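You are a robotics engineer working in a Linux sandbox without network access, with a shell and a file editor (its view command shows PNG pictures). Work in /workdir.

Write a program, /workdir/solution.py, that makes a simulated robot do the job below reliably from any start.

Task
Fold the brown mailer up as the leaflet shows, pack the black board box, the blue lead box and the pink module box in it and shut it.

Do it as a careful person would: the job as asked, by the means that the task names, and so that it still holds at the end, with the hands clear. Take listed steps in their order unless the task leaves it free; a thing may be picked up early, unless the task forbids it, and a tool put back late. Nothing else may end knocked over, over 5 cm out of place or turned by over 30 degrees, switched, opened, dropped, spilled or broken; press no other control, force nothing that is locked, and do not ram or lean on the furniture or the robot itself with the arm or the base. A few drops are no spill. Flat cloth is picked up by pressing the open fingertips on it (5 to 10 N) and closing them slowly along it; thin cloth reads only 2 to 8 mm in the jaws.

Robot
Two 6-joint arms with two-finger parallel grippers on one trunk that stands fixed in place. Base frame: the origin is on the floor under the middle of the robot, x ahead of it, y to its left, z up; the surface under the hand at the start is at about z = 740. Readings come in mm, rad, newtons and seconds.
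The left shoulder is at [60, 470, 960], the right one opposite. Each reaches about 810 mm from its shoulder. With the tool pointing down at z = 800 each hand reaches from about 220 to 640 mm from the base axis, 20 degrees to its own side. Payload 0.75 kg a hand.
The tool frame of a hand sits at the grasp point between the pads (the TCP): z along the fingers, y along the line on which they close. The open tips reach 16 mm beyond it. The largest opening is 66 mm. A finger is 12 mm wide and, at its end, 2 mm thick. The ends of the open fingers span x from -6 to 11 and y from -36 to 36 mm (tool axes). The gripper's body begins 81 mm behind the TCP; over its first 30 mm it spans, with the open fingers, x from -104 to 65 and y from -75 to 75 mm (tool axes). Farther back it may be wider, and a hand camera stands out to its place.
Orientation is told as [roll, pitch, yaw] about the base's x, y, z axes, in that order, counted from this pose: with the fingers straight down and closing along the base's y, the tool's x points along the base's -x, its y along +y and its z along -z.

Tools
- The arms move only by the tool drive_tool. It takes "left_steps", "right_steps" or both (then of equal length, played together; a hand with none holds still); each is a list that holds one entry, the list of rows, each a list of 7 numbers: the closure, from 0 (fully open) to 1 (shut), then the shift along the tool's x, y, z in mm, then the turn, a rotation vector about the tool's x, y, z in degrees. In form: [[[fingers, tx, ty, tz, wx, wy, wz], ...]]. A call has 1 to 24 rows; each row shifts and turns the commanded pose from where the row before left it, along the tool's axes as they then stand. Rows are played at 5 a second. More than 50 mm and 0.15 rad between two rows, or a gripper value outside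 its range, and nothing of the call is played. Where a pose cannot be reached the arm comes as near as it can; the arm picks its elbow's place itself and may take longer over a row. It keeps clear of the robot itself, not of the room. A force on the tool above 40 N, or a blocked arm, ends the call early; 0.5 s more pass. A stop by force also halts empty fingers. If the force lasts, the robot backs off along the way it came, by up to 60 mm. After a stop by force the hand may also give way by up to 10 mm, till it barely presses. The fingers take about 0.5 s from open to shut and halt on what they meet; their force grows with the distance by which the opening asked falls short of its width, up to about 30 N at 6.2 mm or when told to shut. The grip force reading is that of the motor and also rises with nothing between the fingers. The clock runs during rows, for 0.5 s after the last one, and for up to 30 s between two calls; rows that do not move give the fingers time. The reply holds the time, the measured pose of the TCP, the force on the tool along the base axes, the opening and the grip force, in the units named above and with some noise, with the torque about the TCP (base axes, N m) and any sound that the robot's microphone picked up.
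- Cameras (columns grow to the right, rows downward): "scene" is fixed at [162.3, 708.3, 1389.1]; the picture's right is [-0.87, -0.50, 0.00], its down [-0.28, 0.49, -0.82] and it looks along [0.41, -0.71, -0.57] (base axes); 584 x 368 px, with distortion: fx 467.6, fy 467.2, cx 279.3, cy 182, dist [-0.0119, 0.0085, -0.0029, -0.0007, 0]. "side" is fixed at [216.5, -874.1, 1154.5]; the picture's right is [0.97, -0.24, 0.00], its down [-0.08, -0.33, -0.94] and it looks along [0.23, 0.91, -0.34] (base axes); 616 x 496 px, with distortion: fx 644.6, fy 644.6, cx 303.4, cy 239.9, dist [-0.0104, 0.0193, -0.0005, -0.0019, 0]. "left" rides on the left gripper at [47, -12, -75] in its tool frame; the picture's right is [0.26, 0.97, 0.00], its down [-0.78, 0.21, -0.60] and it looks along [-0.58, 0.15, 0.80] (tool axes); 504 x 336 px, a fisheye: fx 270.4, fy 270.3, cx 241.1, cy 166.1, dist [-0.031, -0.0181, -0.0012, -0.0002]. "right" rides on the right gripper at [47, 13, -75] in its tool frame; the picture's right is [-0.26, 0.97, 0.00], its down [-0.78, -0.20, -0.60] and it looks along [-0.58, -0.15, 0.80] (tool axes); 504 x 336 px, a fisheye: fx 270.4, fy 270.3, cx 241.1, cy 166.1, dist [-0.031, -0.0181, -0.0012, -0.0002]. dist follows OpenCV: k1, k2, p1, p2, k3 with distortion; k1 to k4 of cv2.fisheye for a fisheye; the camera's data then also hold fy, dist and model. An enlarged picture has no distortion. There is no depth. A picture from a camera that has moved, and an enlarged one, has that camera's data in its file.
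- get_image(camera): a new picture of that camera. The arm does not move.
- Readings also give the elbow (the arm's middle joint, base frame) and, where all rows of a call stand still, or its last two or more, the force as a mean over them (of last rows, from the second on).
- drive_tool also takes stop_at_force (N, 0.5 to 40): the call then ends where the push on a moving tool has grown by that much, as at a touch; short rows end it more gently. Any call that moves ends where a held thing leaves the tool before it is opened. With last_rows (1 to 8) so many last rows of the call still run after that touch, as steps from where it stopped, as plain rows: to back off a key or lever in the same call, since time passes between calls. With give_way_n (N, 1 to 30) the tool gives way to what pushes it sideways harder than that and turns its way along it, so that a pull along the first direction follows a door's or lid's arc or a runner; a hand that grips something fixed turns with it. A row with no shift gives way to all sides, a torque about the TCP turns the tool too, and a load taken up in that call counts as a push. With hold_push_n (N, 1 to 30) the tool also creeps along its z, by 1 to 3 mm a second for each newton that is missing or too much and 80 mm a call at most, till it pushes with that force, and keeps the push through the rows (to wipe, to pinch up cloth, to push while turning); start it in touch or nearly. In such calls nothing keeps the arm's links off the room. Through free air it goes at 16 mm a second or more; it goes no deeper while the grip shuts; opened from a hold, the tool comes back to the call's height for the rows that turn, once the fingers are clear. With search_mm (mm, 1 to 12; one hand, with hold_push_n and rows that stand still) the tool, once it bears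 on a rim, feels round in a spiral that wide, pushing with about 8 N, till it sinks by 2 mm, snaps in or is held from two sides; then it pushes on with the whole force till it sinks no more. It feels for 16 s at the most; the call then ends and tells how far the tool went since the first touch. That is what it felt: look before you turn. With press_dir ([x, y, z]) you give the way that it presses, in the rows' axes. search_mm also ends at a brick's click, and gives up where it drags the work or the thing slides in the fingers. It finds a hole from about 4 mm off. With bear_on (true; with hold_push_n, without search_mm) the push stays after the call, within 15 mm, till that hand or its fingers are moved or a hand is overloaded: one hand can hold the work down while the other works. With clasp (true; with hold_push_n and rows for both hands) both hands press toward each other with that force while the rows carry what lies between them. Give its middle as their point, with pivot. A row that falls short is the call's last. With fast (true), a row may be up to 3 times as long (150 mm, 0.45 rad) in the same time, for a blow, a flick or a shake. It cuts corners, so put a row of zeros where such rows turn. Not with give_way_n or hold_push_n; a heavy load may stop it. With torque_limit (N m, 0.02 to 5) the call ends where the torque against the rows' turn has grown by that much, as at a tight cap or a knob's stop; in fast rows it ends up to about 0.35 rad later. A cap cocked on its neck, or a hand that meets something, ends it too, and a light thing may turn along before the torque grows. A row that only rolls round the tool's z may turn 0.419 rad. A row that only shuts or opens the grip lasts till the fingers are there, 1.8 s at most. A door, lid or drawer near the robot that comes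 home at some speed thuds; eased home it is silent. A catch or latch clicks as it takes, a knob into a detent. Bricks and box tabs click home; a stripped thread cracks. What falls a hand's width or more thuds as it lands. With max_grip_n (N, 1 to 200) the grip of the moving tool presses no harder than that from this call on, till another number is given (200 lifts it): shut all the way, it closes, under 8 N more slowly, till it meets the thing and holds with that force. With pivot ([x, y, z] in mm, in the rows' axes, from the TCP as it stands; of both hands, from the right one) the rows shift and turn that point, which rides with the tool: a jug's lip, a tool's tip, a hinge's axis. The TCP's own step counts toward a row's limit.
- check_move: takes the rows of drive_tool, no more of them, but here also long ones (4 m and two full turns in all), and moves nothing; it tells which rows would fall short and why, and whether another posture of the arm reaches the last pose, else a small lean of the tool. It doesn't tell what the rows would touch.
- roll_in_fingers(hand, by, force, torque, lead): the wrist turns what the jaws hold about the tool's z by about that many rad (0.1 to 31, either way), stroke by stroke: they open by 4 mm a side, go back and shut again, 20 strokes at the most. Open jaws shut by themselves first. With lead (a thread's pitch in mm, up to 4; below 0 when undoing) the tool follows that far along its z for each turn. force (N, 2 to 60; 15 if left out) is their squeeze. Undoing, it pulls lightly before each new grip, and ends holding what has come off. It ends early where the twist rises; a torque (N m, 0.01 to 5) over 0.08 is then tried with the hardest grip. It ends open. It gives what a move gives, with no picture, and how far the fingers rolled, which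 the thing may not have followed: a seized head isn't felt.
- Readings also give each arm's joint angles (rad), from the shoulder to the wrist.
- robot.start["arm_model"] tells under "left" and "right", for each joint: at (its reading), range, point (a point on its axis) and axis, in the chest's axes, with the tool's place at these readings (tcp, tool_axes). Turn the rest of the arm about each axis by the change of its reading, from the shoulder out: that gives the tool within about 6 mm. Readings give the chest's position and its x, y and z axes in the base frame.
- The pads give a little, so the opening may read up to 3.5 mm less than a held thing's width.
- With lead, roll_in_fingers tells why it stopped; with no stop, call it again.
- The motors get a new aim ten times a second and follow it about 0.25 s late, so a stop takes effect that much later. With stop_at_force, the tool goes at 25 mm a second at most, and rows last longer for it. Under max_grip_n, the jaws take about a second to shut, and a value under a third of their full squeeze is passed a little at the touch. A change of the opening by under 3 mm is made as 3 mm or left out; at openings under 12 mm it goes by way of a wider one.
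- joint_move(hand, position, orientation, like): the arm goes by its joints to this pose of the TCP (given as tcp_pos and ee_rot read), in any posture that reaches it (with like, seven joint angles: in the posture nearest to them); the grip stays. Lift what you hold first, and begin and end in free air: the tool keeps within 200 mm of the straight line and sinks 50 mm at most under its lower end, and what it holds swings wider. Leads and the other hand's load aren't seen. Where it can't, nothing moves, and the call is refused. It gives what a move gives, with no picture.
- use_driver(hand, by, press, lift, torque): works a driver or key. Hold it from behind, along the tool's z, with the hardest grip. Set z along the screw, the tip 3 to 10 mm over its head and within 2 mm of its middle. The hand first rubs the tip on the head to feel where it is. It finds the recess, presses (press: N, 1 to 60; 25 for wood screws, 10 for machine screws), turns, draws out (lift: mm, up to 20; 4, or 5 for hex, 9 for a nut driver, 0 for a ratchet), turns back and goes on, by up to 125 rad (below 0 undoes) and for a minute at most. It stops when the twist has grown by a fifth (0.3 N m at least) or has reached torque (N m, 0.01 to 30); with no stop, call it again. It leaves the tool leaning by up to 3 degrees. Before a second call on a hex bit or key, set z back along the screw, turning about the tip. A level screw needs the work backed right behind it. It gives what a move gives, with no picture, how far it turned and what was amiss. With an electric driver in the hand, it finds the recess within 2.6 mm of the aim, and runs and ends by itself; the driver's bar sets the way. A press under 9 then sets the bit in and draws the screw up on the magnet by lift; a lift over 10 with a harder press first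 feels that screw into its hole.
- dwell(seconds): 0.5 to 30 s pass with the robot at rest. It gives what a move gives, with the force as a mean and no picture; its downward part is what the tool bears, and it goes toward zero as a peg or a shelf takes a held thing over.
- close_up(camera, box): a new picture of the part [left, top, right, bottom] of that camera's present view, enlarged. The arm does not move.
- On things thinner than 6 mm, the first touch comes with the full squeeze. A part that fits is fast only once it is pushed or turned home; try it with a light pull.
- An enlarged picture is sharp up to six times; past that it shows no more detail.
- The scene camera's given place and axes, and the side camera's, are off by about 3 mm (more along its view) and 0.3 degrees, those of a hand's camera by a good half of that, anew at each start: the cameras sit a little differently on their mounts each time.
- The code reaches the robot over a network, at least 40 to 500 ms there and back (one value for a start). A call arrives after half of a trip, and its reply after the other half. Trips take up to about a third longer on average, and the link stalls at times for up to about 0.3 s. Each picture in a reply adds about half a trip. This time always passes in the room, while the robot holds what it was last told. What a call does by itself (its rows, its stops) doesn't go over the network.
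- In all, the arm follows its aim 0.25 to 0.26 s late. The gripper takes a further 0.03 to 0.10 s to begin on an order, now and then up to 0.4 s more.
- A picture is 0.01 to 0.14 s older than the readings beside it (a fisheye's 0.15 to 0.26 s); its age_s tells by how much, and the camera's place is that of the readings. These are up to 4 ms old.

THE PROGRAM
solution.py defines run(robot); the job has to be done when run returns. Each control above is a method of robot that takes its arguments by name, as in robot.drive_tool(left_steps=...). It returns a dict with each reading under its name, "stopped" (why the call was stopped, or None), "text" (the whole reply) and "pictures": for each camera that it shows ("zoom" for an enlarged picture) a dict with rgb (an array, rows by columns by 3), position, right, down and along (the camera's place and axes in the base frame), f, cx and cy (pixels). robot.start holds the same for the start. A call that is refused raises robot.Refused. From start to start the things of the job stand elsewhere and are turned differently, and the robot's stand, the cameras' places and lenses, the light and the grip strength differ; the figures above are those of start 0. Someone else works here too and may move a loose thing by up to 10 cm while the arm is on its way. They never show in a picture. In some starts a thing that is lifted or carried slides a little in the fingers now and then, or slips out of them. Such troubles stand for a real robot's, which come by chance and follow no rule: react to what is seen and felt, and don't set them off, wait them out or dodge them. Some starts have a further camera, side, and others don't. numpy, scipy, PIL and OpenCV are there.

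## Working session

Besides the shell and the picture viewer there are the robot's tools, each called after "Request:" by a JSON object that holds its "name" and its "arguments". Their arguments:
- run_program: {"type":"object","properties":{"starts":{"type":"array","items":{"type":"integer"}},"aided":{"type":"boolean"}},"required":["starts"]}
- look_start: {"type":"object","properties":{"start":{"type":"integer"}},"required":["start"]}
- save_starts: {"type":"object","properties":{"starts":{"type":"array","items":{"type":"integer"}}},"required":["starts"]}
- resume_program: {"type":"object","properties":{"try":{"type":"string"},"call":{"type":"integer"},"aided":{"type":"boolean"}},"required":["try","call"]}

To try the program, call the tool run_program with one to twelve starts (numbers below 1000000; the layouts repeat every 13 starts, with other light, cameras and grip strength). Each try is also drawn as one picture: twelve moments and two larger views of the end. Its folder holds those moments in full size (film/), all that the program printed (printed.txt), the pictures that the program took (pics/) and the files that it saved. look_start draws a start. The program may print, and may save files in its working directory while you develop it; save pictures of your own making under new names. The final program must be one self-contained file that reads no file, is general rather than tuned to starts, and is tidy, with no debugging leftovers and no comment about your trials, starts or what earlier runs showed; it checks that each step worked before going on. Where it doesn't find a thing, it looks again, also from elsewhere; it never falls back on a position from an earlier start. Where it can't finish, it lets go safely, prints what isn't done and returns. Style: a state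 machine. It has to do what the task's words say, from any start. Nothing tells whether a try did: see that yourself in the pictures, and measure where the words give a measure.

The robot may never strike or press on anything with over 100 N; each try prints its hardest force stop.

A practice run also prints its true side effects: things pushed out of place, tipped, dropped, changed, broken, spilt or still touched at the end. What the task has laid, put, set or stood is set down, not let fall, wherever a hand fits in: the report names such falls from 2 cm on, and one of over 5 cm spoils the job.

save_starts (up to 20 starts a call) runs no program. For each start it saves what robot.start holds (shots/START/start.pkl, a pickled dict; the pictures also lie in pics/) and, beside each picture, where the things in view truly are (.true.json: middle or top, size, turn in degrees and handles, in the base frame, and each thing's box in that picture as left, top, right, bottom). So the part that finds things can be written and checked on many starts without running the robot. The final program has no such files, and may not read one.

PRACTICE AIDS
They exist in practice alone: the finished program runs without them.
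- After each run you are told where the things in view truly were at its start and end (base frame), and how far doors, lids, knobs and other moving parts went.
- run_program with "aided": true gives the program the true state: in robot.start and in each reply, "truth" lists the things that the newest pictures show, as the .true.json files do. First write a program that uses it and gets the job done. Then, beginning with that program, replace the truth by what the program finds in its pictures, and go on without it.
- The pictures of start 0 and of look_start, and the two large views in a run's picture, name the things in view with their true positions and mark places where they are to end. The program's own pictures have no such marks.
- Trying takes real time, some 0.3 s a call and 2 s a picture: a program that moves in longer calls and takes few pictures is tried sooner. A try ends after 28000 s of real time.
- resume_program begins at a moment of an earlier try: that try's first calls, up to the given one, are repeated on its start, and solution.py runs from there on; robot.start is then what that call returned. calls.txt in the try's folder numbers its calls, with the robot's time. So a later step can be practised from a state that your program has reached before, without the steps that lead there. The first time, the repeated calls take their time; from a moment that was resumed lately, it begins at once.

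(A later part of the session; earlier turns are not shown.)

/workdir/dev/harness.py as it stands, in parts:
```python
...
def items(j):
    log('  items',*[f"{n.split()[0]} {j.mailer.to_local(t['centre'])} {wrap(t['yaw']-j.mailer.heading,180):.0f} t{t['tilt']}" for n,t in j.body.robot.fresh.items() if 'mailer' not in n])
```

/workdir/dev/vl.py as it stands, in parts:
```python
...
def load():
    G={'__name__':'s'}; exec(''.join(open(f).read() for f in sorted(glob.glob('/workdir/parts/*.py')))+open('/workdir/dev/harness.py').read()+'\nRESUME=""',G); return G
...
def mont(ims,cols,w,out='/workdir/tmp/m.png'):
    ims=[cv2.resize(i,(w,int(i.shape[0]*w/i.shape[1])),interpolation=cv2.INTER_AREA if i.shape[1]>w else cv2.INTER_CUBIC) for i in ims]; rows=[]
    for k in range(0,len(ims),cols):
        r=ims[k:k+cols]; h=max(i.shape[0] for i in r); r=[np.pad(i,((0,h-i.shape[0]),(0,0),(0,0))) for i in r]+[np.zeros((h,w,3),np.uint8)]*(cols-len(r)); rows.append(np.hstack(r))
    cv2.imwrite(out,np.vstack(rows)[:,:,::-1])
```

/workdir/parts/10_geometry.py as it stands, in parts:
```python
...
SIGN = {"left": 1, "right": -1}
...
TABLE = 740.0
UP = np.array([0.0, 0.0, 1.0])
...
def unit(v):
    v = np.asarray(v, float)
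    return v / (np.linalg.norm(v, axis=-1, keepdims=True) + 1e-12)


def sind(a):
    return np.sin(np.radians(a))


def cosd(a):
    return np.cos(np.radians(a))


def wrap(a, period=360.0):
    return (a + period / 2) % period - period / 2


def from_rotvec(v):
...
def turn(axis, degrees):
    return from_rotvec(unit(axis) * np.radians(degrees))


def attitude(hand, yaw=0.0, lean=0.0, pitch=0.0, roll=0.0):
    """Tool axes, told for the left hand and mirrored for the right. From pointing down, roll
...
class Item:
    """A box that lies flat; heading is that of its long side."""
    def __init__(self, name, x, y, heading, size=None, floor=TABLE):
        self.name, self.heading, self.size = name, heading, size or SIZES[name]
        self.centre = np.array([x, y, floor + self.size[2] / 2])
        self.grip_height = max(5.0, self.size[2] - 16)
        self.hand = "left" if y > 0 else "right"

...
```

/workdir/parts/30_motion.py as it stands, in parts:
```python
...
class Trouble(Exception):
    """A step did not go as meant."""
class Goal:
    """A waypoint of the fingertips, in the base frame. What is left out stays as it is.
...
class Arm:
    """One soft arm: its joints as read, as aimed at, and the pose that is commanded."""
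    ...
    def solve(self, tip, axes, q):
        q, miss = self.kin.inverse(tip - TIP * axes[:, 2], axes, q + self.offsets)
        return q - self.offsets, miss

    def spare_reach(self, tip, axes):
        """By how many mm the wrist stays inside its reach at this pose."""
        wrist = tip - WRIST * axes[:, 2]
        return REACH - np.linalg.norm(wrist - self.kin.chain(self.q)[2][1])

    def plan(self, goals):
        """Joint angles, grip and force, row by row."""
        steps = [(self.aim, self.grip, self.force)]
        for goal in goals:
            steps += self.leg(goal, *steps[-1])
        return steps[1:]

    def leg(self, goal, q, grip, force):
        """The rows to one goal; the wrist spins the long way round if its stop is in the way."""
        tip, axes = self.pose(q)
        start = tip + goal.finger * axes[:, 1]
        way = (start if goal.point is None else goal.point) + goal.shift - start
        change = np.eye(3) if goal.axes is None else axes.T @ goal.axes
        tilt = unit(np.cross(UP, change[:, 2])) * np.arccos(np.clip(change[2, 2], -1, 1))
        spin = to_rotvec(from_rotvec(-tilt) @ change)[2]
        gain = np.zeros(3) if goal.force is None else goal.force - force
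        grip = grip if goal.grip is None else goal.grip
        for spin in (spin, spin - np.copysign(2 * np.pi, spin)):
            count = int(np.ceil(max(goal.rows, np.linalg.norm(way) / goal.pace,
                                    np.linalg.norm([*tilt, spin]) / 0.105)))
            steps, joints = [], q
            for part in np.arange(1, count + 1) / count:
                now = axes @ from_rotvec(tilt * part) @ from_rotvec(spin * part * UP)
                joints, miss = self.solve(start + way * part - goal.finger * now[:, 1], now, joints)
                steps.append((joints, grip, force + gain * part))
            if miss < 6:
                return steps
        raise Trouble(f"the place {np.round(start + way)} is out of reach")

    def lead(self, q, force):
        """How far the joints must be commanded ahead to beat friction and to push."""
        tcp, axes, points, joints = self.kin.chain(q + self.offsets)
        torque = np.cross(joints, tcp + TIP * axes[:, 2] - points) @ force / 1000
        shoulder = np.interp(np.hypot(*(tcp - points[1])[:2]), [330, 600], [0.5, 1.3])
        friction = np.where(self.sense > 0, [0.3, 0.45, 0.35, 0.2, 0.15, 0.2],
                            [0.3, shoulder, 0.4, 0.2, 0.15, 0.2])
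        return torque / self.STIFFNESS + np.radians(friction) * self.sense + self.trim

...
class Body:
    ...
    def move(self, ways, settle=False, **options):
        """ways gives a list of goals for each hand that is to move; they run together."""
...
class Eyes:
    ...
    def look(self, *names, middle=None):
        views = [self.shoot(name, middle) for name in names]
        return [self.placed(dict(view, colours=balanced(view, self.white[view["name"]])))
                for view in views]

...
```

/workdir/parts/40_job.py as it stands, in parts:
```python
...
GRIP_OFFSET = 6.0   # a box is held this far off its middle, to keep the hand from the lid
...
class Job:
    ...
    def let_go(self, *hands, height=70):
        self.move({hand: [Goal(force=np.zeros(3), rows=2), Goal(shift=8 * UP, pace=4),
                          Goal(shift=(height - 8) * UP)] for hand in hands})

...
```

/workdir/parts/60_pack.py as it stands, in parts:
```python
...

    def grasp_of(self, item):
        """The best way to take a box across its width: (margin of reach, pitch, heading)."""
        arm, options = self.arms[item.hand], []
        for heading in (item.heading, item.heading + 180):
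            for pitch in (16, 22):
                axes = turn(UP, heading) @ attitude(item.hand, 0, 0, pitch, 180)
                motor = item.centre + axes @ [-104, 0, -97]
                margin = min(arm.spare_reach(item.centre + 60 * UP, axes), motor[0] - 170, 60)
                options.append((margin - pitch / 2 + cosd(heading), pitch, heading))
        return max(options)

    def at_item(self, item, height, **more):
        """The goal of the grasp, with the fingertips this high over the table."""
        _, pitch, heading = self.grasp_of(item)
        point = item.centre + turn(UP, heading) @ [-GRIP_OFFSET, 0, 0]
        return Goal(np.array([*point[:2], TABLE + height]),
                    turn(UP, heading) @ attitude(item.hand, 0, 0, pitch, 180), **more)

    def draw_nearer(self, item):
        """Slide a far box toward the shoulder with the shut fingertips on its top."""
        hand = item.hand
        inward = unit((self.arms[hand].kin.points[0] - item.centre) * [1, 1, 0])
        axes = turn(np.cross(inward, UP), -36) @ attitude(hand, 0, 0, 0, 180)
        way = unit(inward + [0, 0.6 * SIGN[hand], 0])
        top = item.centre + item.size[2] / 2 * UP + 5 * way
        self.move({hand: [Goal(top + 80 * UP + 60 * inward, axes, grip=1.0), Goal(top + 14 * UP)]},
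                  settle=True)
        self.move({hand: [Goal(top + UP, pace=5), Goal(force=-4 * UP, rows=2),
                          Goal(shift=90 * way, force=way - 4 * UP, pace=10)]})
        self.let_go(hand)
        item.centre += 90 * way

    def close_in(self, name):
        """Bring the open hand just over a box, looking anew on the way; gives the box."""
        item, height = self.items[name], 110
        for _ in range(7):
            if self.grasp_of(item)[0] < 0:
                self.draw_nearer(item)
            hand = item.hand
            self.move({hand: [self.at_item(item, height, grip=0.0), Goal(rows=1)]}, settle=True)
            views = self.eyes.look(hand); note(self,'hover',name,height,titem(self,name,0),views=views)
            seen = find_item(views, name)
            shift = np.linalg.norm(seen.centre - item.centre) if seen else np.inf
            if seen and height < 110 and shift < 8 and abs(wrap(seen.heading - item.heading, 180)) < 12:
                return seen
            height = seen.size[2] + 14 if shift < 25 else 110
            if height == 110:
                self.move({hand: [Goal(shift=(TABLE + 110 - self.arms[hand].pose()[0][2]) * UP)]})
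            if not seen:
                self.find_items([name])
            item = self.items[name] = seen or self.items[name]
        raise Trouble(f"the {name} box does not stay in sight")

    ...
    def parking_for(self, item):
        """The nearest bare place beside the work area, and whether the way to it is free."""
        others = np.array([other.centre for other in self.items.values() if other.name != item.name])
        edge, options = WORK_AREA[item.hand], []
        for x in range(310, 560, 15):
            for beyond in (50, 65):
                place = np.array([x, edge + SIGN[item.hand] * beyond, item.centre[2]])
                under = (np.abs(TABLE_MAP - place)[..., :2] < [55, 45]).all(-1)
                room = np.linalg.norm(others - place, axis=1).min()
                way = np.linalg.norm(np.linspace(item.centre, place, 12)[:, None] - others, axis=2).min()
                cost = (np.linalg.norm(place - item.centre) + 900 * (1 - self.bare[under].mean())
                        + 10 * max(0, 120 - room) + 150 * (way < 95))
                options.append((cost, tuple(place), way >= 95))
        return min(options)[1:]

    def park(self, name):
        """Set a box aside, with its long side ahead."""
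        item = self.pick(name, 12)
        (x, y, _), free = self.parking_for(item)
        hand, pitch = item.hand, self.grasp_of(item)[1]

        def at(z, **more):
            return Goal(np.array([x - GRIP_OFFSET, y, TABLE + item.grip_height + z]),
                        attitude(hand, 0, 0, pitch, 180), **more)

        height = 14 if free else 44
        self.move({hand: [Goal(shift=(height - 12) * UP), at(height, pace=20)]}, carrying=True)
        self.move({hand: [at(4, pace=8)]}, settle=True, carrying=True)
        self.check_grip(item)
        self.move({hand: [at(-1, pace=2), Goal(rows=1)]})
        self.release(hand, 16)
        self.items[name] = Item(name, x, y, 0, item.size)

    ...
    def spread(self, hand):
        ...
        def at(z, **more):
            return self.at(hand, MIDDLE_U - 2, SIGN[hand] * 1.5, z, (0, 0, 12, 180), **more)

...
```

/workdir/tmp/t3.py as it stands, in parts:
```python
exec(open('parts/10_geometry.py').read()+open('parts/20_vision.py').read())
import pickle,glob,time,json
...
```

```bash
cd /workdir; cat > dev/ed.py <<'E'
def rep(p,*pairs):
    s=open(p).read()
    for a,b in pairs:
        assert a in s,a; s=s.replace(a,b)
    open(p,'w').write(s)
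def sub(p,a,b,new):
    s=open(p).read(); i=s.index(a); k=s.index(b,i) if b else len(s); open(p,'w').write(s[:i]+new+s[k:])
E
python3 - <<'E'
import sys; sys.path.insert(0,'dev'); from ed import *
sub('parts/30_motion.py','        for spin in (spin, spin','    def lead','''        paths = []
        for spin in (spin, spin - np.copysign(2 * np.pi, spin)):
            count = int(np.ceil(max(goal.rows, np.linalg.norm(way) / goal.pace,
                                    np.linalg.norm([*tilt, spin]) / 0.105)))
            steps, joints, worst = [], q, 0.0
            for part in np.arange(1, count + 1) / count:
                now = axes @ from_rotvec(tilt * part) @ from_rotvec(spin * part * UP)
                joints, miss = self.solve(start + way * part - goal.finger * now[:, 1], now, joints)
                steps.append((joints, grip, force + gain * part))
                worst = max(worst, miss)
            if worst < 6:
                return steps
            if miss < 6:
                paths.append((worst, steps))
        if not paths:
            raise Trouble(f"the place {np.round(start + way)} is out of reach")
        return min(paths, key=lambda path: path[0])[1]

''')
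rep('parts/30_motion.py',('    def plan(self, goals):','''    def ease(self, tip, axes):
        """How well a pose suits the arm; below zero it is too near a joint's stop, the end of
        the reach or the straight wrist."""
        seeds = ([*self.kin.home[:5], spin] for spin in (0, -2, 2))
        q, miss = min((self.solve(tip, axes, np.array(q)) for q in seeds), key=lambda found: found[1])
        return min(self.spare_reach(tip, axes), 150 * (q[4] - 0.3),
                   150 * (self.kin.limits[5, 1] - abs(q[5]) - 0.25)) - miss

    def plan(self, goals):'''))
sub('parts/60_pack.py','    def grasp_of','    def close_in','''    def grasp_of(self, item):
        """The best way to take a box across its width: (ease, pitch, heading)."""
        arm, options = self.arms[item.hand], []
        for heading in (item.heading, item.heading + 180):
            for pitch in (16, 22):
                axes = turn(UP, heading) @ attitude(item.hand, 0, 0, pitch, 180)
                motor = item.centre + axes @ [-104, 0, -97]
                ease = min(motor[0] - 180, 20, *(arm.ease(item.centre + z * UP, axes) for z in (0, 100)))
                options.append((ease - (pitch - 16) / 2 + 2 * cosd(heading), pitch, heading))
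        return max(options)

    def at_item(self, item, height, **more):
        """The goal of the grasp, with the fingertips this high over the table."""
        _, pitch, heading = item.grasp
        point = item.centre + turn(UP, heading) @ [-GRIP_OFFSET, 0, 0]
        return Goal(np.array([*point[:2], TABLE + height]),
                    turn(UP, heading) @ attitude(item.hand, 0, 0, pitch, 180), **more)

    def bearing(self, hand, point):
        """The direction in which a point lies from a hand's shoulder."""
        x, y, _ = point - self.arms[hand].kin.points[0]
        return np.degrees(np.arctan2(y, x))

    def draw_nearer(self, item):
        """Slide a far box toward the shoulder with the shut fingertips on its top."""
        hand = item.hand
        outward = turn(UP, self.bearing(hand, item.centre))
        way = unit([0, 0.6 * SIGN[hand], 0] - outward[:, 0])
        top = item.centre + item.size[2] / 2 * UP + 5 * way
        self.move({hand: [Goal(top + 80 * UP - 60 * outward[:, 0], outward @ attitude(hand, 0, 0, 34),
                               grip=1.0), Goal(top + 14 * UP)]}, settle=True)
        self.move({hand: [Goal(top + UP, pace=5), Goal(force=-4 * UP, rows=2),
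                          Goal(top + UP + 90 * way, outward @ attitude(hand, 0, 0, 24),
                               force=way - 4 * UP, pace=10)]})
        self.let_go(hand)
        item.centre += 90 * way

''')
rep('parts/60_pack.py',('''            if self.grasp_of(item)[0] < 0:
                self.draw_nearer(item)
            hand = item.hand
''','''            hand = item.hand
            item.grasp = self.grasp_of(item)
            if item.grasp[0] < -5:
                self.draw_nearer(item)
                item.grasp = self.grasp_of(item)
'''),('''                return seen
''','''                seen.hand, seen.grasp = hand, (*item.grasp[:2], item.grasp[2] + twist)
                return seen
'''),('''            if seen and height < 110 and shift < 8 and abs(wrap(seen.heading - item.heading, 180)) < 12:
''','''            twist = wrap(seen.heading - item.heading, 180) if seen else 0
            if height < 110 and shift < 8 and abs(twist) < 10:
'''),('''            height = seen.size[2] + 14 if shift < 25 else 110
''','''            height = seen.size[2] + 14 if shift < 25 and abs(twist) < 25 else 110
'''),('''        hand, pitch = item.hand, self.grasp_of(item)[1]

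        def at(z, **more):
            return Goal(np.array([x - GRIP_OFFSET, y, TABLE + item.grip_height + z]),
                        attitude(hand, 0, 0, pitch, 180), **more)
''','''        hand, pitch = item.hand, item.grasp[1]
        places = []
        for askew in range(-150, 181, 30):
            place = Item(name, x, y, self.bearing(hand, np.array([x, y, 0])) + askew, item.size)
            place.grasp = (0, pitch, place.heading)
            goal = self.at_item(place, 20)
            places.append((min(20, self.arms[hand].ease(goal.point, goal.axes))
                           - abs(wrap(place.heading - item.grasp[2])) / 20
                           - 15 * abs(sind(place.heading)), askew, place))
        place = max(places)[2]

        def at(z, **more):
            return self.at_item(place, item.grip_height + z, **more)
'''),('self.items[name] = Item(name, x, y, 0, item.size)','self.items[name] = place'),
('hand, pitch = item.hand, self.grasp_of(item)[1]','hand, pitch = item.hand, item.grasp[1]'),
('for beyond in (50, 65):','for beyond in (55, 70):'),('Set a box aside, with its long side ahead.','Set a box aside.'),
('(0, 0, 12, 180)','(0, 0, 15, 180)'))
rep('parts/10_geometry.py',('self.hand = "left" if y > 0 else "right"','self.hand, self.grasp = "left" if y > 0 else "right", None'))
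E
python3 dev/mk.py < tmp/e.py; (python3 dev/dry.py -b > tmp/dry.txt 2>&1 &  for l in 0 1 2 3 4 6 7 8 9 10 11 12; do echo "L$l $(python3 dev/dry.py -b -p -l $l -m 400,0,0 2>&1 | grep -v 'ALL DONE' | tr '\n' ';' | cut -c1-230)"; done; wait); grep -v "fold_\|side_wall\|start_flap\|tuck\|follow\|hold\|reach_\|crease\|meet_edge\|wing" tmp/dry.txt | sort | uniq -c | cut -c1-200 | head -40
```

```text
L0 dry ok;
L1 pick:1338>close_in:1310 jump 16;pick:1338>close_in:1310 lim 7;park:1380>pick:1340 lim 6;pick:1341>lower:1329 lim 5;pick:1341>lower:1334 lim 5;pick:1341>lower:1329 lim 4;pick:1341>lower:1334 lim 4;park:1380>pick:1342 lim 4;park:138
L2 dry ok;
L3 dry ok;
L4 pick:1338>close_in:1310 lim 6;park:1380>pick:1340 lim 6;pick:1341>lower:1329 lim 4;pick:1341>lower:1334 lim 4;pick:1341>lower:1329 lim 4;pick:1341>lower:1334 lim 4;park:1380>pick:1342 lim 4;park:1380>pick:1345 lim 4;<lambda>:23>pa
L6 pick:1338>close_in:1310 lim 8;dry ok;
L7 STOP Trouble('the place [ 604. -241.  850.] is out of reach') ['again', '<lambda>', 'park', 'pick', 'close_in', 'move', 'plan', 'leg'];DRY FAIL Trouble('the place [ 604. -241.  850.] is out of reach') [('run', 52), ('seq', 23), ('
L8 dry ok;
L9 dry ok;
L10 dry ok;
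L11 dry ok;
L12 pick:1341>lower:1329 plate 10;pick:1341>lower:1334 plate 10;park:1380>pick:1342 plate 10;dry ok;
      1 ALL DONE
      1 dry ok
      1 seq:46>leave_contents:1441 rBODY-RW[0-2/42 5]
      2 true_inspect:1606>look_at_mailer:927 jump 14
      3 true_inspect:1606>look_at_mailer:927 jump 17
      2 true_inspect:1606>look_at_mailer:927 jump 18
      1 true_inspect:1606>look_at_mailer:927 jump 20
     12 true_inspect:1606>look_at_mailer:927 jump 21
      1 true_inspect:1606>look_at_mailer:927 jump 24
      3 true_inspect:1606>look_at_mailer:927 jump 26
      1 true_inspect:1606>look_at_mailer:927 q5 13 jump 19
```

```bash
cd /workdir; python3 dev/dry.py -b -p -l 4 -m 400,0,0 -v 2>&1 | grep "lim" | head -3 | cut -c1-200;  python3 dev/dry.py -b -p -l 7 -m 400,0,0 -v 2>&1 | tail -6 | cut -c1-200; cat > tmp/g.py <<'E'
import sys; sys.path.insert(0,'/workdir/dev'); from vl import *
G=load(); globals().update({k:v for k,v in G.items() if k[0]!='_'}); st=pickle.load(open('/workdir/shots/5/start.pkl','rb'))
for h,p,hd in (('right',(604,-241,850),25),('right',(574,-363,750),24),('right',(574,-363,750),204),('left',(557,314,750),44)):
    a=Arm(st,h); ax=turn(UP,hd)@attitude(h,0,0,16,180)
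    print(h,p,hd,a.ease(np.array(p,float),ax),[(np.degrees(q).round(),round(m)) for q,m in (a.solve(np.array(p,float),ax,np.array([*a.kin.home[:5],s])) for s in (0,-2,2))])
E
python3 tmp/g.py
```

```text
pick:1338>close_in:1310 lim 6 {'r': array([ 13.,  64.,  38.,  -3.,  94., -11.])}
park:1380>pick:1340 lim 6 {'r': array([ 13.,  64.,  38.,  -3.,  93., -11.])}
pick:1341>lower:1329 lim 4 {'r': array([ 13.,  66.,  38.,  -3.,  92., -11.])}
park:1401>release:1354 {'l': array([ 18.,  25., 100.,   7.,  70.,  22.])}
close_in:1308>draw_nearer:1293 {'r': array([26., 56., 59.,  0., 31., -0.])}
close_in:1308>draw_nearer:1295 {'r': array([22., 46., 79.,  3., 32., -7.])}
draw_nearer:1298>let_go:874 {'r': array([22., 39., 77.,  3., 40., -6.])}
STOP Trouble('the place [ 604. -241.  850.] is out of reach') ['again', '<lambda>', 'park', 'pick', 'close_in', 'move', 'plan', 'leg']
DRY FAIL Trouble('the place [ 604. -241.  850.] is out of reach') [('run', 52), ('seq', 23), ('again', 15), ('<lambda>', 23), ('park', 1380), ('pick', 1338), ('close_in', 1310), ('plan', 641), ('leg',
right (604, -241, 850) 25 -46.67685721860677 [(array([  23.,   42.,   65.,    1.,   57., -173.]), 33), (array([  23.,   42.,   65.,    1.,   57., -173.]), 33), (array([ 23.,  42.,  65.,   1.,  57., 173.]), 14)]
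right (574, -363, 750) 24 -1.1335468013958236 [(array([  10.,   40.,   90.,    7.,   34., -173.]), 89), (array([  10.,   40.,   90.,    7.,   34., -173.]), 89), (array([ 10.,  40.,  90.,   7.,  34., 161.]), 0)]
right (574, -363, 750) 204 20.655107566939854 [(array([ 13.,  64.,  43.,  -3.,  90., -11.]), 0), (array([ 13.,  64.,  43.,  -3.,  90., -11.]), 0), (array([ 13.,  64.,  43.,  -3.,  90., -11.]), 0)]
left (557, 314, 750) 44 84.7186924584158 [(array([  23.,   44.,   82.,  -20.,   50., -100.]), 0), (array([  23.,   44.,   82.,  -20.,   50., -100.]), 0), (array([ 23.,  44.,  82., -20.,  50., 173.]), 301)]
```

```bash
cd /workdir; python3 - <<'E'
import sys; sys.path.insert(0,'dev'); from ed import *
rep('parts/30_motion.py',('''        return min(self.spare_reach(tip, axes), 150 * (q[4] - 0.3),
                   150 * (self.kin.limits[5, 1] - abs(q[5]) - 0.25)) - miss
''','''        to_stop = np.abs(self.kin.limits - q[:, None]).min()
        return min(self.spare_reach(tip, axes), 150 * (q[4] - 0.3), 200 * (to_stop - 0.08)) - miss
'''))
rep('parts/60_pack.py',('''        for heading in (item.heading, item.heading + 180):
            for pitch in (16, 22):
                axes''','''        for twist in (0, -14, 14, 180):
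            for pitch in (16, 22):
                heading = self.bearing(item.hand, item.centre)
                heading += wrap(item.heading - heading, 180) + twist
                axes'''),('''                options.append((ease - (pitch - 16) / 2 + 2 * cosd(heading), pitch, heading))''','''                options.append((ease - (pitch - 16) / 2 - min(abs(twist), 16) / 3, pitch, heading))'''),
('seen.hand, seen.grasp = hand, (*item.grasp[:2], item.grasp[2] + twist)','seen.hand, seen.grasp = hand, item.grasp'),('abs(twist) < 10','abs(twist) < 7'),('item.grasp[0] < -5','item.grasp[0] < 0'))
E
python3 dev/mk.py < tmp/e.py; for l in 0 1 2 3 4 5 6 7 8 9 10 11 12; do echo $l; done | xargs -P2 -I{} sh -c "echo L{} \$(python3 dev/dry.py -b -p -l {} -m 400,0,0 -v 2>&1 | tee tmp/d{}.txt | grep -v 'ALL DONE' | grep -E 'lim [0-5] |q5|jump|FAIL|ok|plate' | sed 's/{.*//' | tr '\n' ';' | cut -c1-230) drags \$(grep -c 'draw_nearer.*let_go' tmp/d{}.txt)"
```

```text
L1 dry ok; drags 0
L0 dry ok; drags 1
L2 dry ok; drags 0
L3 dry ok; drags 0
L4 dry ok; drags 0
L5 dry ok; drags 0
L7 dry ok; drags 1
L6 dry ok; drags 1
L8 dry ok; drags 0
L9 dry ok; drags 0
L11 dry ok; drags 0
L10 dry ok; drags 1
L12 dry ok; drags 0
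```

Request:
{"name": "run_program", "arguments": {"starts": [0,12,7], "aided": true}}

```text
start 0: the program ran to its end; ended at 472 s after 274 calls; force stops 0; side effects: none; picture: runs/053_start0/film.png
truly, at the start (base frame, mm): brown mailer middle [376.0, -58.0, 741.0], turned -78.0 degrees; black board box middle [497.0, -342.0, 749.0], turned -174.0 degrees; brown mailer inside top [380.0, -57.0, 743.0], turned -78.0 degrees; blue lead box middle [441.0, 276.0, 750.0], turned 47.0 degrees; pink module box middle [647.0, -234.0, 757.0], turned -85.0 degrees; brown mailer right front ear middle [320.0, -198.0, 741.0], turned to -0.0 degrees (shut 90.0, open 0.0); brown mailer right wall top middle [410.0, -219.0, 741.0], turned to 0.0 degrees (shut 90.0, open 0.0); brown mailer right outer wall middle [404.0, -188.0, 741.0], turned to -0.0 degrees (shut 90.0, open 0.0); brown mailer right inner wall middle [417.0, -251.0, 741.0], turned to 0.0 degrees (shut 90.0, open 0.0); brown mailer right back ear middle [484.0, -163.0, 741.0], turned to 0.0 degrees (shut 90.0, open 0.0); brown mailer left wall top middle [342.0, 103.0, 741.0], turned to 0.0 degrees (shut 90.0, open 0.0); brown mailer left inner wall middle [335.0, 134.0, 741.0], turned to 0.0 degrees (shut 90.0, open 0.0); brown mailer left outer wall middle [349.0, 71.0, 741.0], turned to -0.0 degrees (shut 90.0, open 0.0); brown mailer front wall middle [293.0, -76.0, 741.0], turned to 0.0 degrees (shut 90.0, open 0.0); brown mailer left front ear middle [268.0, 46.0, 741.0], turned to -0.0 degrees (shut 90.0, open 0.0); brown mailer left back ear middle [432.0, 81.0, 741.0], turned to 0.0 degrees (shut 90.0, open 0.0)
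truly, at the end (base frame, mm): brown mailer middle [415.0, -19.0, 742.0], turned -81.0 degrees; black board box middle [503.0, -419.0, 749.0], turned 157.0 degrees; brown mailer inside top [419.0, -18.0, 743.0], turned -81.0 degrees; blue lead box middle [385.0, 345.0, 750.0], turned -171.0 degrees; pink module box middle [387.0, -419.0, 757.0], turned 8.0 degrees; brown mailer left lid wing middle [455.0, 102.0, 855.0], turned to 0.2 degrees (shut 90.0, open 0.0); brown mailer left front ear middle [337.0, 95.0, 769.0], turned to -0.4 degrees (shut 90.0, open 0.0); brown mailer right front ear middle [376.0, -151.0, 769.0], turned to -0.4 degrees (shut 90.0, open 0.0); brown mailer tuck flap middle [472.0, -10.0, 935.0], turned to 0.1 degrees (shut 90.0, open 0.0); brown mailer right lid wing middle [489.0, -122.0, 855.0], turned to 4.6 degrees (shut 90.0, open 0.0); brown mailer front wall middle [357.0, -28.0, 770.0], turned to 84.0 degrees (shut 90.0, open 0.0); brown mailer lid middle [473.0, -10.0, 854.0], turned to 2.2 degrees (shut 90.0, open 0.0); brown mailer left outer wall middle [394.0, 112.0, 741.0], turned to -0.0 degrees (shut 90.0, open 0.0); brown mailer left wall top middle [389.0, 144.0, 742.0], turned to 0.8 degrees (shut 90.0, open 0.0); brown mailer left inner wall middle [384.0, 175.0, 742.0], turned to 0.1 degrees (shut 90.0, open 0.0); brown mailer right outer wall middle [436.0, -150.0, 742.0], turned to 0.0 degrees (shut 90.0, open 0.0)
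truly, parts that move: brown mailer right front ear turns from 90 (shut) to 0 (open) degrees: -0 at the start, -9.9 to 0.1 on the way, -0.4 at the end; brown mailer right wall top turns from 90 (shut) to 0 (open) degrees: 0 at the start, -0.2 to 0 on the way, -0.1 at the end; brown mailer right outer wall turns from 90 (shut) to 0 (open) degrees: -0 at the start, -0 to 0.5 on the way, 0 at the end; brown mailer right inner wall turns from 90 (shut) to 0 (open) degrees: 0 at the start, 0 to 0.2 on the way, 0.1 at the end; brown mailer right back ear turns from 90 (shut) to 0 (open) degrees: 0 at the start, -69.8 to 0.1 on the way, -38.7 at the end; brown mailer left wall top turns from 90 (shut) to 0 (open) degrees: 0 at the start, -0.7 to 0.8 on the way, 0.8 at the end; brown mailer left inner wall turns from 90 (shut) to 0 (open) degrees: 0 at the start, 0 to 0.8 on the way, 0.1 at the end; brown mailer left outer wall turns from 90 (shut) to 0 (open) degrees: -0 at the start, -0.5 to 1.6 on the way, -0 at the end
STOP Stop('front') ['need']

start 12: the program ran to its end; ended at 250 s after 179 calls; force stops 0; side effects: none; picture: runs/053_start12/film.png
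truly, at the start (base frame, mm): brown mailer middle [429.0, -142.0, 741.0], turned -4.0 degrees; black board box middle [290.0, -478.0, 749.0], turned -31.0 degrees; brown mailer inside top [429.0, -138.0, 743.0], turned -4.0 degrees; blue lead box middle [525.0, 289.0, 750.0], turned 37.0 degrees; pink module box middle [280.0, -291.0, 757.0], turned 112.0 degrees; brown mailer left lid wing middle [327.0, 35.0, 741.0], turned to 0.0 degrees (shut 90.0, open 0.0); brown mailer lid middle [440.0, 27.0, 741.0], turned to -0.0 degrees (shut 90.0, open 0.0); brown mailer tuck flap middle [445.0, 107.0, 741.0], turned to -0.0 degrees (shut 90.0, open 0.0); brown mailer left back ear middle [310.0, -50.0, 741.0], turned to 0.0 degrees (shut 90.0, open 0.0); brown mailer back wall middle [435.0, -56.0, 741.0], turned to -0.0 degrees (shut 90.0, open 0.0); brown mailer left front ear middle [299.0, -218.0, 741.0], turned to -0.0 degrees (shut 90.0, open 0.0); brown mailer left outer wall middle [297.0, -134.0, 741.0], turned to -0.0 degrees (shut 90.0, open 0.0); brown mailer right lid wing middle [553.0, 21.0, 741.0], turned to 0.0 degrees (shut 90.0, open 0.0); brown mailer left wall top middle [265.0, -132.0, 741.0], turned to 0.0 degrees (shut 90.0, open 0.0); brown mailer front wall middle [424.0, -227.0, 741.0], turned to 0.0 degrees (shut 90.0, open 0.0); brown mailer left inner wall middle [233.0, -130.0, 741.0], turned to 0.0 degrees (shut 90.0, open 0.0)
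truly, at the end (base frame, mm): brown mailer middle [326.0, -22.0, 741.0], turned -86.0 degrees; black board box middle [290.0, -478.0, 749.0], turned -31.0 degrees; brown mailer inside top [330.0, -21.0, 743.0], turned -86.0 degrees; blue lead box middle [470.0, 341.0, 750.0], turned 13.0 degrees; pink module box middle [402.0, -421.0, 757.0], turned -172.0 degrees; brown mailer right front ear middle [251.0, -152.0, 742.0], turned to 0.1 degrees (shut 90.0, open 0.0); brown mailer left front ear middle [233.0, 97.0, 742.0], turned to 0.0 degrees (shut 90.0, open 0.0); brown mailer left outer wall middle [316.0, 110.0, 742.0], turned to 0.0 degrees (shut 90.0, open 0.0); brown mailer left wall top middle [314.0, 143.0, 742.0], turned to -0.0 degrees (shut 90.0, open 0.0); brown mailer right outer wall middle [336.0, -154.0, 742.0], turned to 0.0 degrees (shut 90.0, open 0.0); brown mailer right wall top middle [338.0, -186.0, 742.0], turned to -0.1 degrees (shut 90.0, open 0.0); brown mailer left inner wall middle [312.0, 174.0, 742.0], turned to 0.0 degrees (shut 90.0, open 0.0); brown mailer right inner wall middle [340.0, -218.0, 742.0], turned to 0.1 degrees (shut 90.0, open 0.0); brown mailer front wall middle [241.0, -28.0, 742.0], turned to 0.1 degrees (shut 90.0, open 0.0); brown mailer left back ear middle [401.0, 109.0, 742.0], turned to 0.1 degrees (shut 90.0, open 0.0); brown mailer right back ear middle [419.0, -140.0, 742.0], turned to 0.0 degrees (shut 90.0, open 0.0)
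truly, parts that move: brown mailer left lid wing turns from 90 (shut) to 0 (open) degrees: 0 at the start, 0 to 0.1 on the way, 0.1 at the end; brown mailer lid turns from 90 (shut) to 0 (open) degrees: -0 at the start, -0 to -0 on the way, -0 at the end; brown mailer tuck flap turns from 90 (shut) to 0 (open) degrees: -0 at the start, -0.1 to -0 on the way, 0 at the end; brown mailer left back ear turns from 90 (shut) to 0 (open) degrees: 0 at the start, 0 to 0.1 on the way, 0.1 at the end; brown mailer back wall turns from 90 (shut) to 0 (open) degrees: -0 at the start, -0 to -0 on the way, 0 at the end; brown mailer left front ear turns from 90 (shut) to 0 (open) degrees: -0 at the start, -0 to -0 on the way, 0 at the end; brown mailer left outer wall turns from 90 (shut) to 0 (open) degrees: -0 at the start, -0 to -0 on the way, 0 at the end; brown mailer right lid wing turns from 90 (shut) to 0 (open) degrees: 0 at the start, 0 to 0.2 on the way, 0.2 at the end
STOP Stop('centre') ['centre', 'need']

start 7: the program ran to its end; ended at 783 s after 386 calls; force stops 0; side effects: none; picture: runs/053_start7/film.png
truly, at the start (base frame, mm): brown mailer middle [344.0, -89.0, 741.0], turned -66.0 degrees; black board box middle [668.0, -170.0, 749.0], turned -155.0 degrees; brown mailer inside top [347.0, -87.0, 743.0], turned -66.0 degrees; blue lead box middle [407.0, 272.0, 750.0], turned -6.0 degrees; pink module box middle [327.0, -406.0, 757.0], turned 159.0 degrees; brown mailer right inner wall middle [424.0, -268.0, 741.0], turned to 0.0 degrees (shut 90.0, open 0.0); brown mailer right wall top middle [411.0, -239.0, 741.0], turned to 0.0 degrees (shut 90.0, open 0.0); brown mailer right outer wall middle [398.0, -210.0, 741.0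], turned to -0.0 degrees (shut 90.0, open 0.0); brown mailer left back ear middle [370.0, 60.0, 741.0], turned to 0.0 degrees (shut 90.0, open 0.0); brown mailer left wall top middle [276.0, 62.0, 741.0], turned to 0.0 degrees (shut 90.0, open 0.0); brown mailer left outer wall middle [290.0, 32.0, 741.0], turned to -0.0 degrees (shut 90.0, open 0.0); brown mailer left inner wall middle [263.0, 91.0, 741.0], turned to 0.0 degrees (shut 90.0, open 0.0); brown mailer right back ear middle [471.0, -168.0, 741.0], turned to 0.0 degrees (shut 90.0, open 0.0); brown mailer right front ear middle [318.0, -237.0, 741.0], turned to -0.0 degrees (shut 90.0, open 0.0); brown mailer left lid wing middle [453.0, 84.0, 741.0], turned to 0.0 degrees (shut 90.0, open 0.0); brown mailer left front ear middle [216.0, -9.0, 741.0], turned to -0.0 degrees (shut 90.0, open 0.0)
truly, at the end (base frame, mm): brown mailer middle [396.0, -11.0, 741.0], turned -88.0 degrees; black board box middle [550.0, -414.0, 749.0], turned 156.0 degrees; brown mailer inside top [400.0, -11.0, 743.0], turned -88.0 degrees; blue lead box middle [435.0, 331.0, 750.0], turned 11.0 degrees; pink module box middle [327.0, -406.0, 757.0], turned 159.0 degrees; brown mailer right inner wall middle [399.0, -122.0, 803.0], turned to 68.0 degrees (shut 90.0, open 0.0); brown mailer left lid wing middle [460.0, 104.0, 855.0], turned to 0.2 degrees (shut 90.0, open 0.0); brown mailer right lid wing middle [465.0, -122.0, 855.0], turned to 4.7 degrees (shut 90.0, open 0.0); brown mailer right wall top middle [400.0, -149.0, 791.0], turned to 41.6 degrees (shut 90.0, open 0.0); brown mailer right front ear middle [364.0, -111.0, 772.0], turned to 91.4 degrees (shut 90.0, open 0.0); brown mailer left front ear middle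 [359.0, 85.0, 772.0], turned to 96.9 degrees (shut 90.0, open 0.0); brown mailer tuck flap middle [468.0, -9.0, 934.0], turned to 0.1 degrees (shut 90.0, open 0.0); brown mailer right outer wall middle [400.0, -132.0, 765.0], turned to 52.9 degrees (shut 90.0, open 0.0); brown mailer lid middle [463.0, -9.0, 854.0], turned to 3.4 degrees (shut 90.0, open 0.0); brown mailer front wall middle [336.0, -13.0, 770.0], turned to 83.1 degrees (shut 90.0, open 0.0); brown mailer left back ear middle [429.0, 92.0, 772.0], turned to 84.9 degrees (shut 90.0, open 0.0)
truly, parts that move: brown mailer right inner wall turns from 90 (shut) to 0 (open) degrees: 0 at the start, 0 to 114.2 on the way, 68 at the end; brown mailer right wall top turns from 90 (shut) to 0 (open) degrees: 0 at the start, -0.2 to 72.1 on the way, 41.6 at the end; brown mailer right outer wall turns from 90 (shut) to 0 (open) degrees: -0 at the start, -0.1 to 92 on the way, 52.9 at the end; brown mailer left back ear turns from 90 (shut) to 0 (open) degrees: 0 at the start, -67.7 to 142.9 on the way, 84.9 at the end; brown mailer left wall top turns from 90 (shut) to 0 (open) degrees: 0 at the start, -0.7 to 0.3 on the way, 0.2 at the end; brown mailer left outer wall turns from 90 (shut) to 0 (open) degrees: -0 at the start, -0.1 to 1.5 on the way, 0.2 at the end; brown mailer left inner wall turns from 90 (shut) to 0 (open) degrees: 0 at the start, 0 to 0.8 on the way, 0 at the end; brown mailer right back ear turns from 90 (shut) to 0 (open) degrees: 0 at the start, -67.7 to 153.6 on the way, 91.9 at the end
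STOP Stop('click') ['need']
```

```bash
cd /workdir; grep -v "^table\|MARK" runs/053_start0*/log.txt | cut -c1-150 | sed -n '1,16p;44,100p'; echo; grep "LOOK\|!" runs/053_start12*/log.txt | cut -c1-100; echo;  grep -A30 "MARK g" runs/053_start7*/log.txt | cut -c1-190;  tail -12 runs/053_start7*/log.txt | cut -c1-190
```

```text
survey 0.8963007926940918 2345 [array([-1.6, -0.5,  0.5,  3.7,  0.6,  1.4]), array([-0. ,  0.1, -0.3, -0. ,  0.5, -1.6])]
   find black 2.8 (array([ 496.9, -346.4,  749.5]), 6, 19.0)
   find blue 2.1 (array([441.6, 276.6, 750.5]), 47, 21.0)
   find pink 1.2 (array([ 647.2, -234.8,  757. ]), 94, 34.0)
  items black [  59.1 -302.5    9. ] -6 t0 blue [133.1 313.6  10. ] 35 t0 pink [ 228.3 -228.1   17. ] 83 t0
hover black 110 ('true', [497.0, -342.0, 749.0], -174.0, 0)
   find black 2.1 (array([ 498. , -343.4,  749.5]), 5, 19.0)
hover black 33.0 ('true', [497.0, -342.0, 749.0], -174.0, 0)
   find black 1.6 (array([ 497.9, -343.7,  749.5]), 186, 19.0)
     lower r [  54.7 -301.5   11.2] lag [1.1 2.2 0.2] F [-1.3 -0.5  0.4] gap 66.0
     lower r [  53.3 -302.3    3.3] lag [-0.3  1.4 -1.7] F [-1.3  0.5  1.1] gap 66.0
     picked r [  54.3 -302.     6.2] lag [0.6 1.7 1.2] F [2.8 0.1 0.1] gap 49.1
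hover blue 110 ('true', [441.0, 276.0, 750.0], 47.0, 0)
   find blue 1.3 (array([439.6, 277. , 750.5]), 47, 21.0)
hover blue 35.0 ('true', [441.0, 276.0, 750.0], 47.0, 0)
   find blue 0.9 (array([440.1, 276.3, 750.5]), 47, 21.0)
     top r [-21.   16.4  22.2] lag [  0.2  -8.4 -10.6] F [-9.5 -9.4 12.5] gap 40.7
LOOK 274 (415.0, -19.0, 742.0, 9.0, 0) back=88 front=84 LBE=-39 RW=5
STOP Stop('front')
real 221.3842191696167

LOOK 96 (429.0, -142.0, 741.0, 86.0, 0) 
LOOK 111 (374.0, -57.0, 742.0, 61.0, 0) 
LOOK 125 (353.0, -34.0, 742.0, 29.0, 0) 
LOOK 139 (328.0, -22.0, 742.0, 12.0, 0) 
LOOK 151 (326.0, -20.0, 742.0, 6.0, 0) 
LOOK 165 (325.0, -20.0, 741.0, 5.0, 0) lid=-3
LOOK 179 (326.0, -22.0, 741.0, 4.0, 0) lid=-3

MARK g 218 t=340
      l [ 28.4 118.9   4.5] lag [ 1.4 -1.1  0.5] F [ 4.6  0.4 19.5] gap 0.0
     7 132 r [-27.2  21.3  36. ] lag [ 4.2 -3.5 -5.4] F [-4.2 -2.2  3.4] gap 39.8
      l [ 28.1 118.6   4.9] lag [ 1.1 -1.4  0.9] F [ 1.7  4.2 22.7] gap 0.0
     11 144 r [-19.9  20.6  29.3] lag [ 4.  -4.2 -6.3] F [-4.9 -2.9  7.3] gap 39.7
      l [ 28.9 119.2   4.9] lag [ 1.9 -0.8  0.9] F [ 1.5  3.4 22.2] gap 0.0
     15 150 r [-16.8  20.2  25.8] lag [ 0.5 -4.6 -1.9] F [-8.  -6.9 19.1] gap 39.8
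      l [ 28.8 119.3   4.8] lag [ 1.8 -0.7  0.8] F [ 1.2  1.3 19.1] gap 0.0
     top r [-16.8  20.2  25.8] lag [ 0.5 -4.6 -1.9] F [-8.  -6.9 19.1] gap 39.8
LOOK 244 (396.0, -19.0, 741.0, 3.0, 0) back=88 front=89 LBE=-36 LFE=-13 lid=4 RBE=-36 RFE=-13 RW=4
MARK h 244 t=395
LOOK 278 (396.0, -20.0, 741.0, 2.0, 0) back=85 front=83 LBE=-36 LFE=-13 lid=4 RBE=92 RFE=91
MARK ir 278 t=493
LOOK 313 (399.0, -17.0, 741.0, 2.0, 0) back=90 front=83 LBE=85 LFE=97 lid=4 RBE=92 RFE=91
MARK il 313 t=591
     met -0.3 r [  -0.1 -228.9   -0.1] lag [ 1.4 -4.   1.2] F [ -5.4 -13.6  13.4] gap 65.9
LOOK 336 (399.0, -17.0, 741.0, 2.0, 0) back=90 front=83 LBE=85 LFE=97 lid=4 RBE=92 RFE=91
MARK kr 336 t=644
LOOK 352 (400.0, -16.0, 741.0, 3.0, 0) back=80 front=83 LBE=85 LFE=97 lid=4 RFE=91 RI=17 RO=54 RR=22
MARK lr 352 t=682
   ! 360 ['stopped in row 8 (right hand): the held thing left the tool; the commanded pose is now the measured one']
     pinch r [  -8.8 -101.6   20.4] lag [ 0.8 -1.8 -2.7] F [ 2.7  3.  -2.8] gap 8.3
     slid r [ -12.5 -101.2    5.9] lag [-2.9 -1.5 -4.2] F [2.5 1.8 8.9] gap 9.3
     pinch r [ -8.  -99.2  24.5] lag [1.6 0.5 1.4] F [ 2.6  4.5 -0.7] gap 8.5
     slid r [ -7.8 -99.   23.8] lag [ 1.8  0.8 13.7] F [-6.2 -5.2 27.2] gap 8.6
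     pinch r [ -8.4 -98.2  25.5] lag [1.2 1.5 2.4] F [4.2 5.5 0.3] gap 8.5
     slid r [ -7.9 -97.6  25.6] lag [ 1.7  2.2 15.5] F [-5.8 -5.7 27.1] gap 8.5
     seat r [ -6.2 -81.3  69.4] lag [-1.2  4.7  8.4] F [-1.6  0.8 18.1] gap 0.0
clicks 0
LOOK 386 (396.0, -11.0, 741.0, 2.0, 0) back=83 front=83 LBE=85 LFE=97 lid=3 RBE=92 RFE=91 RI=68 RO=53 RR=42 RW=5
STOP Stop('click')
   ! 360 ['stopped in row 8 (right hand): the held thing left the tool; the commanded pose is now the measured one']
     pinch r [  -8.8 -101.6   20.4] lag [ 0.8 -1.8 -2.7] F [ 2.7  3.  -2.8] gap 8.3
     slid r [ -12.5 -101.2    5.9] lag [-2.9 -1.5 -4.2] F [2.5 1.8 8.9] gap 9.3
     pinch r [ -8.  -99.2  24.5] lag [1.6 0.5 1.4] F [ 2.6  4.5 -0.7] gap 8.5
     slid r [ -7.8 -99.   23.8] lag [ 1.8  0.8 13.7] F [-6.2 -5.2 27.2] gap 8.6
     pinch r [ -8.4 -98.2  25.5] lag [1.2 1.5 2.4] F [4.2 5.5 0.3] gap 8.5
     slid r [ -7.9 -97.6  25.6] lag [ 1.7  2.2 15.5] F [-5.8 -5.7 27.1] gap 8.5
     seat r [ -6.2 -81.3  69.4] lag [-1.2  4.7  8.4] F [-1.6  0.8 18.1] gap 0.0
clicks 0
LOOK 386 (396.0, -11.0, 741.0, 2.0, 0) back=83 front=83 LBE=85 LFE=97 lid=3 RBE=92 RFE=91 RI=68 RO=53 RR=42 RW=5
STOP Stop('click')
real 365.6857452392578
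```

```bash
cd /workdir; grep -A22 "MARK g" runs/053_start0*/log.txt | cut -c1-150; for r in 052_start0 052_start2; do echo $r; grep "LOOK\|clicks\|top r" runs/$r*/log.txt | cut -c1-130 | sed -n '3,22p'; done; grep "LOOK" runs/053_start7*/log.txt | cut -c1-110 | head -8
```

```text
MARK g 250 t=414
      l [ 27.7 118.7   6.1] lag [ 0.7 -1.3  2.1] F [ 3.4 -1.2 18.6] gap 0.0
     7 137 r [-30.5  14.7  27.5] lag [  1.   -9.9 -14.2] F [-7.7 -6.7  5.1] gap 40.8
      l [ 28.3 118.6   6.5] lag [ 1.3 -1.4  2.5] F [ 2.1  1.1 19.1] gap 0.0
     11 150 r [-21.   16.4  22.2] lag [  0.2  -8.4 -10.6] F [-9.5 -9.4 12.5] gap 40.7
      l [ 27.8 118.7   6.3] lag [ 0.8 -1.3  2.3] F [ 2.9 -0.4 17.9] gap 0.0
     top r [-21.   16.4  22.2] lag [  0.2  -8.4 -10.6] F [-9.5 -9.4 12.5] gap 40.7
LOOK 274 (415.0, -19.0, 742.0, 9.0, 0) back=88 front=84 LBE=-39 RW=5
STOP Stop('front')
real 221.3842191696167
052_start0
LOOK 50 (340.0, -19.0, 742.0, 0.0, 0) 
LOOK 68 (342.0, -20.0, 742.0, 1.0, 0) 
LOOK 88 (342.0, -21.0, 741.0, 0.0, 0) front=20 RW=40
LOOK 113 (342.0, -22.0, 742.0, 1.0, 0) back=93 front=19 RW=5
LOOK 124 (396.0, -20.0, 741.0, 1.0, 0) back=92 front=21 RW=5
     top r [-16.7  22.5  25.9] lag [-0.6 -2.3  0.2] F [-5.6 -3.7 19.4] gap 39.0
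LOOK 153 (404.0, -21.0, 741.0, 4.0, 0) back=92 front=94 LFE=-30 RFE=-30 RW=5
LOOK 185 (407.0, -23.0, 741.0, 4.0, 0) back=87 front=88 LFE=-30 RBE=90 RFE=92 RW=4
LOOK 218 (410.0, -20.0, 741.0, 4.0, 0) back=88 front=88 LFE=93 RBE=90 RFE=92 RW=4
LOOK 239 (410.0, -19.0, 741.0, 4.0, 0) back=87 front=88 LBE=90 LFE=93 RBE=90 RFE=91
LOOK 253 (410.0, -19.0, 741.0, 4.0, 0) back=87 front=88 LBE=90 LFE=93 RFE=91 RI=18 RO=52 RR=27
clicks 2
LOOK 282 (411.0, -20.0, 741.0, 4.0, 0) back=88 front=88 LBE=90 LFE=93 RFE=90 RI=86 RO=90 RR=93 RW=3
LOOK 301 (413.0, -19.0, 741.0, 4.0, 0) back=88 front=88 LBE=90 LFE=92 LI=9 LR=8 RFE=90 RI=87 RO=90 RR=93 RW=3
LOOK 315 (413.0, -19.0, 741.0, 4.0, 0) back=88 front=88 LBE=90 LFE=92 LI=11 LO=51 LR=29 RFE=90 RI=87 RO=90 RR=93 RW=3
clicks 2
LOOK 345 (417.0, -20.0, 741.0, 6.0, 0) back=89 front=90 LBE=90 LFE=90 LI=88 LO=90 LR=92 RBE=90 RI=87 RO=90 RR=92 RW=3
LOOK 374 (417.0, -20.0, 741.0, 6.0, 0) back=89 LBE=90 LI=88 LO=90 LR=92 RBE=90 RI=87 RO=90 RR=92 RW=3
LOOK 402 (416.0, -15.0, 741.0, 5.0, 0) back=90 LBE=90 LI=88 LO=90 LR=92 RBE=90 RI=87 RO=90 RR=92 RW=3
LOOK 425 (392.0, 22.0, 741.0, -5.0, 0) back=91 front=89 LBE=90 LI=88 LO=90 LR=92 lid=4 RO=90 RR=92 RW=5
052_start2
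LOOK 51 (339.0, -23.0, 742.0, 2.0, 0) 
LOOK 73 (341.0, -25.0, 742.0, 3.0, 0) 
LOOK 92 (345.0, -24.0, 742.0, 2.0, 0) front=19 RW=39
LOOK 118 (337.0, -25.0, 742.0, 1.0, 0) back=90 front=19 RBE=-34 RW=-5
LOOK 129 (392.0, -21.0, 742.0, 1.0, 0) back=90 front=19 RBE=-34 RW=-5
     top r [-18.   15.8  22.6] lag [-2.3 -9.  -2.4] F [-10.5 -12.4  23.3] gap 39.4
LOOK 157 (404.0, -23.0, 742.0, 6.0, 0) back=88 front=90 LBE=-34 LFE=-17 lid=4 RFE=-17 RW=-5
LOOK 190 (405.0, -23.0, 741.0, 6.0, 0) back=89 front=86 LFE=-17 RBE=86 RFE=94 RW=-5
LOOK 223 (406.0, -21.0, 741.0, 6.0, 0) back=89 front=84 LFE=99 lid=3 RBE=86 RFE=94 RW=-5
LOOK 242 (406.0, -20.0, 741.0, 6.0, 0) back=89 front=82 LBE=86 LFE=99 lid=4 RBE=85 RFE=94
LOOK 257 (406.0, -20.0, 741.0, 6.0, 0) back=89 front=82 LBE=85 LFE=99 lid=4 RFE=94 RI=12 RO=53 RR=33
clicks 2
LOOK 285 (408.0, -21.0, 741.0, 6.0, 0) back=89 front=89 LBE=85 LFE=99 lid=3 RBE=90 RFE=90 RI=87 RO=90 RR=93 RW=-5
LOOK 306 (408.0, -21.0, 741.0, 6.0, 0) back=89 front=88 LBE=85 LFE=99 lid=3 RBE=90 RFE=90 RI=87 RO=90 RR=93 RW=-5
LOOK 320 (409.0, -20.0, 741.0, 7.0, 0) back=89 front=88 LBE=86 LFE=99 LO=52 LR=34 lid=3 RBE=90 RFE=90 RI=87 RO=90 RR=93 RW=-5
clicks 2
LOOK 353 (410.0, -20.0, 741.0, 7.0, 0) back=90 front=90 LBE=90 LFE=90 LI=89 LO=90 LR=90 RBE=90 RFE=90 RI=87 RO=90 RR=92 RW=-5
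LOOK 386 (409.0, -19.0, 741.0, 7.0, 0) back=90 front=90 LFE=90 LI=89 LO=90 LR=90 RBE=90 RFE=90 RI=87 RO=90 RR=92 RW=-5
LOOK 110 (344.0, -89.0, 741.0, 24.0, 0) 
LOOK 124 (336.0, -33.0, 742.0, 6.0, 0) 
LOOK 138 (338.0, -21.0, 742.0, 0.0, 0) 
LOOK 159 (339.0, -22.0, 742.0, 0.0, 0) lid=-4 RW=36
LOOK 177 (338.0, -20.0, 742.0, 0.0, 0) front=21 RW=40
LOOK 204 (335.0, -21.0, 742.0, -2.0, 0) back=89 front=21 LBE=-36 lid=4 RBE=-36 RW=4
LOOK 218 (391.0, -17.0, 741.0, 1.0, 0) back=89 front=21 LBE=-36 lid=4 RBE=-36 RW=4
LOOK 244 (396.0, -19.0, 741.0, 3.0, 0) back=88 front=89 LBE=-36 LFE=-13 lid=4 RBE=-36 RFE=-13 RW=4
```

```bash
cd /workdir; cat > tmp/top.py <<'E'
import sys; sys.path.insert(0,'/workdir/dev'); from vl import *
G=load(); d=look(G,sorted(glob.glob('/workdir/runs/053_start12*/look*.pk'))[-1]); ims=[]
grid=G['table_grid'](1.5,(150,800),(-400,400))
for c in d['views'][2:4]:
    im=np.nan_to_num(G['sample'](c['colours'],G['project'](c,grid))); im=np.clip(im[::-1,::-1]*200,0,255).astype(np.uint8).copy()
    for x in range(200,800,50): cv2.line(im,(0,int((800-x)/1.5)),(8 if x%100 else 20,int((800-x)/1.5)),(255,0,0),1)
    ims.append(im)
ims+=[c['rgb'] for c in d['views'][4:]]
mont(ims,2,480)
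E
python3 tmp/top.py
```

```text
(no output)
```

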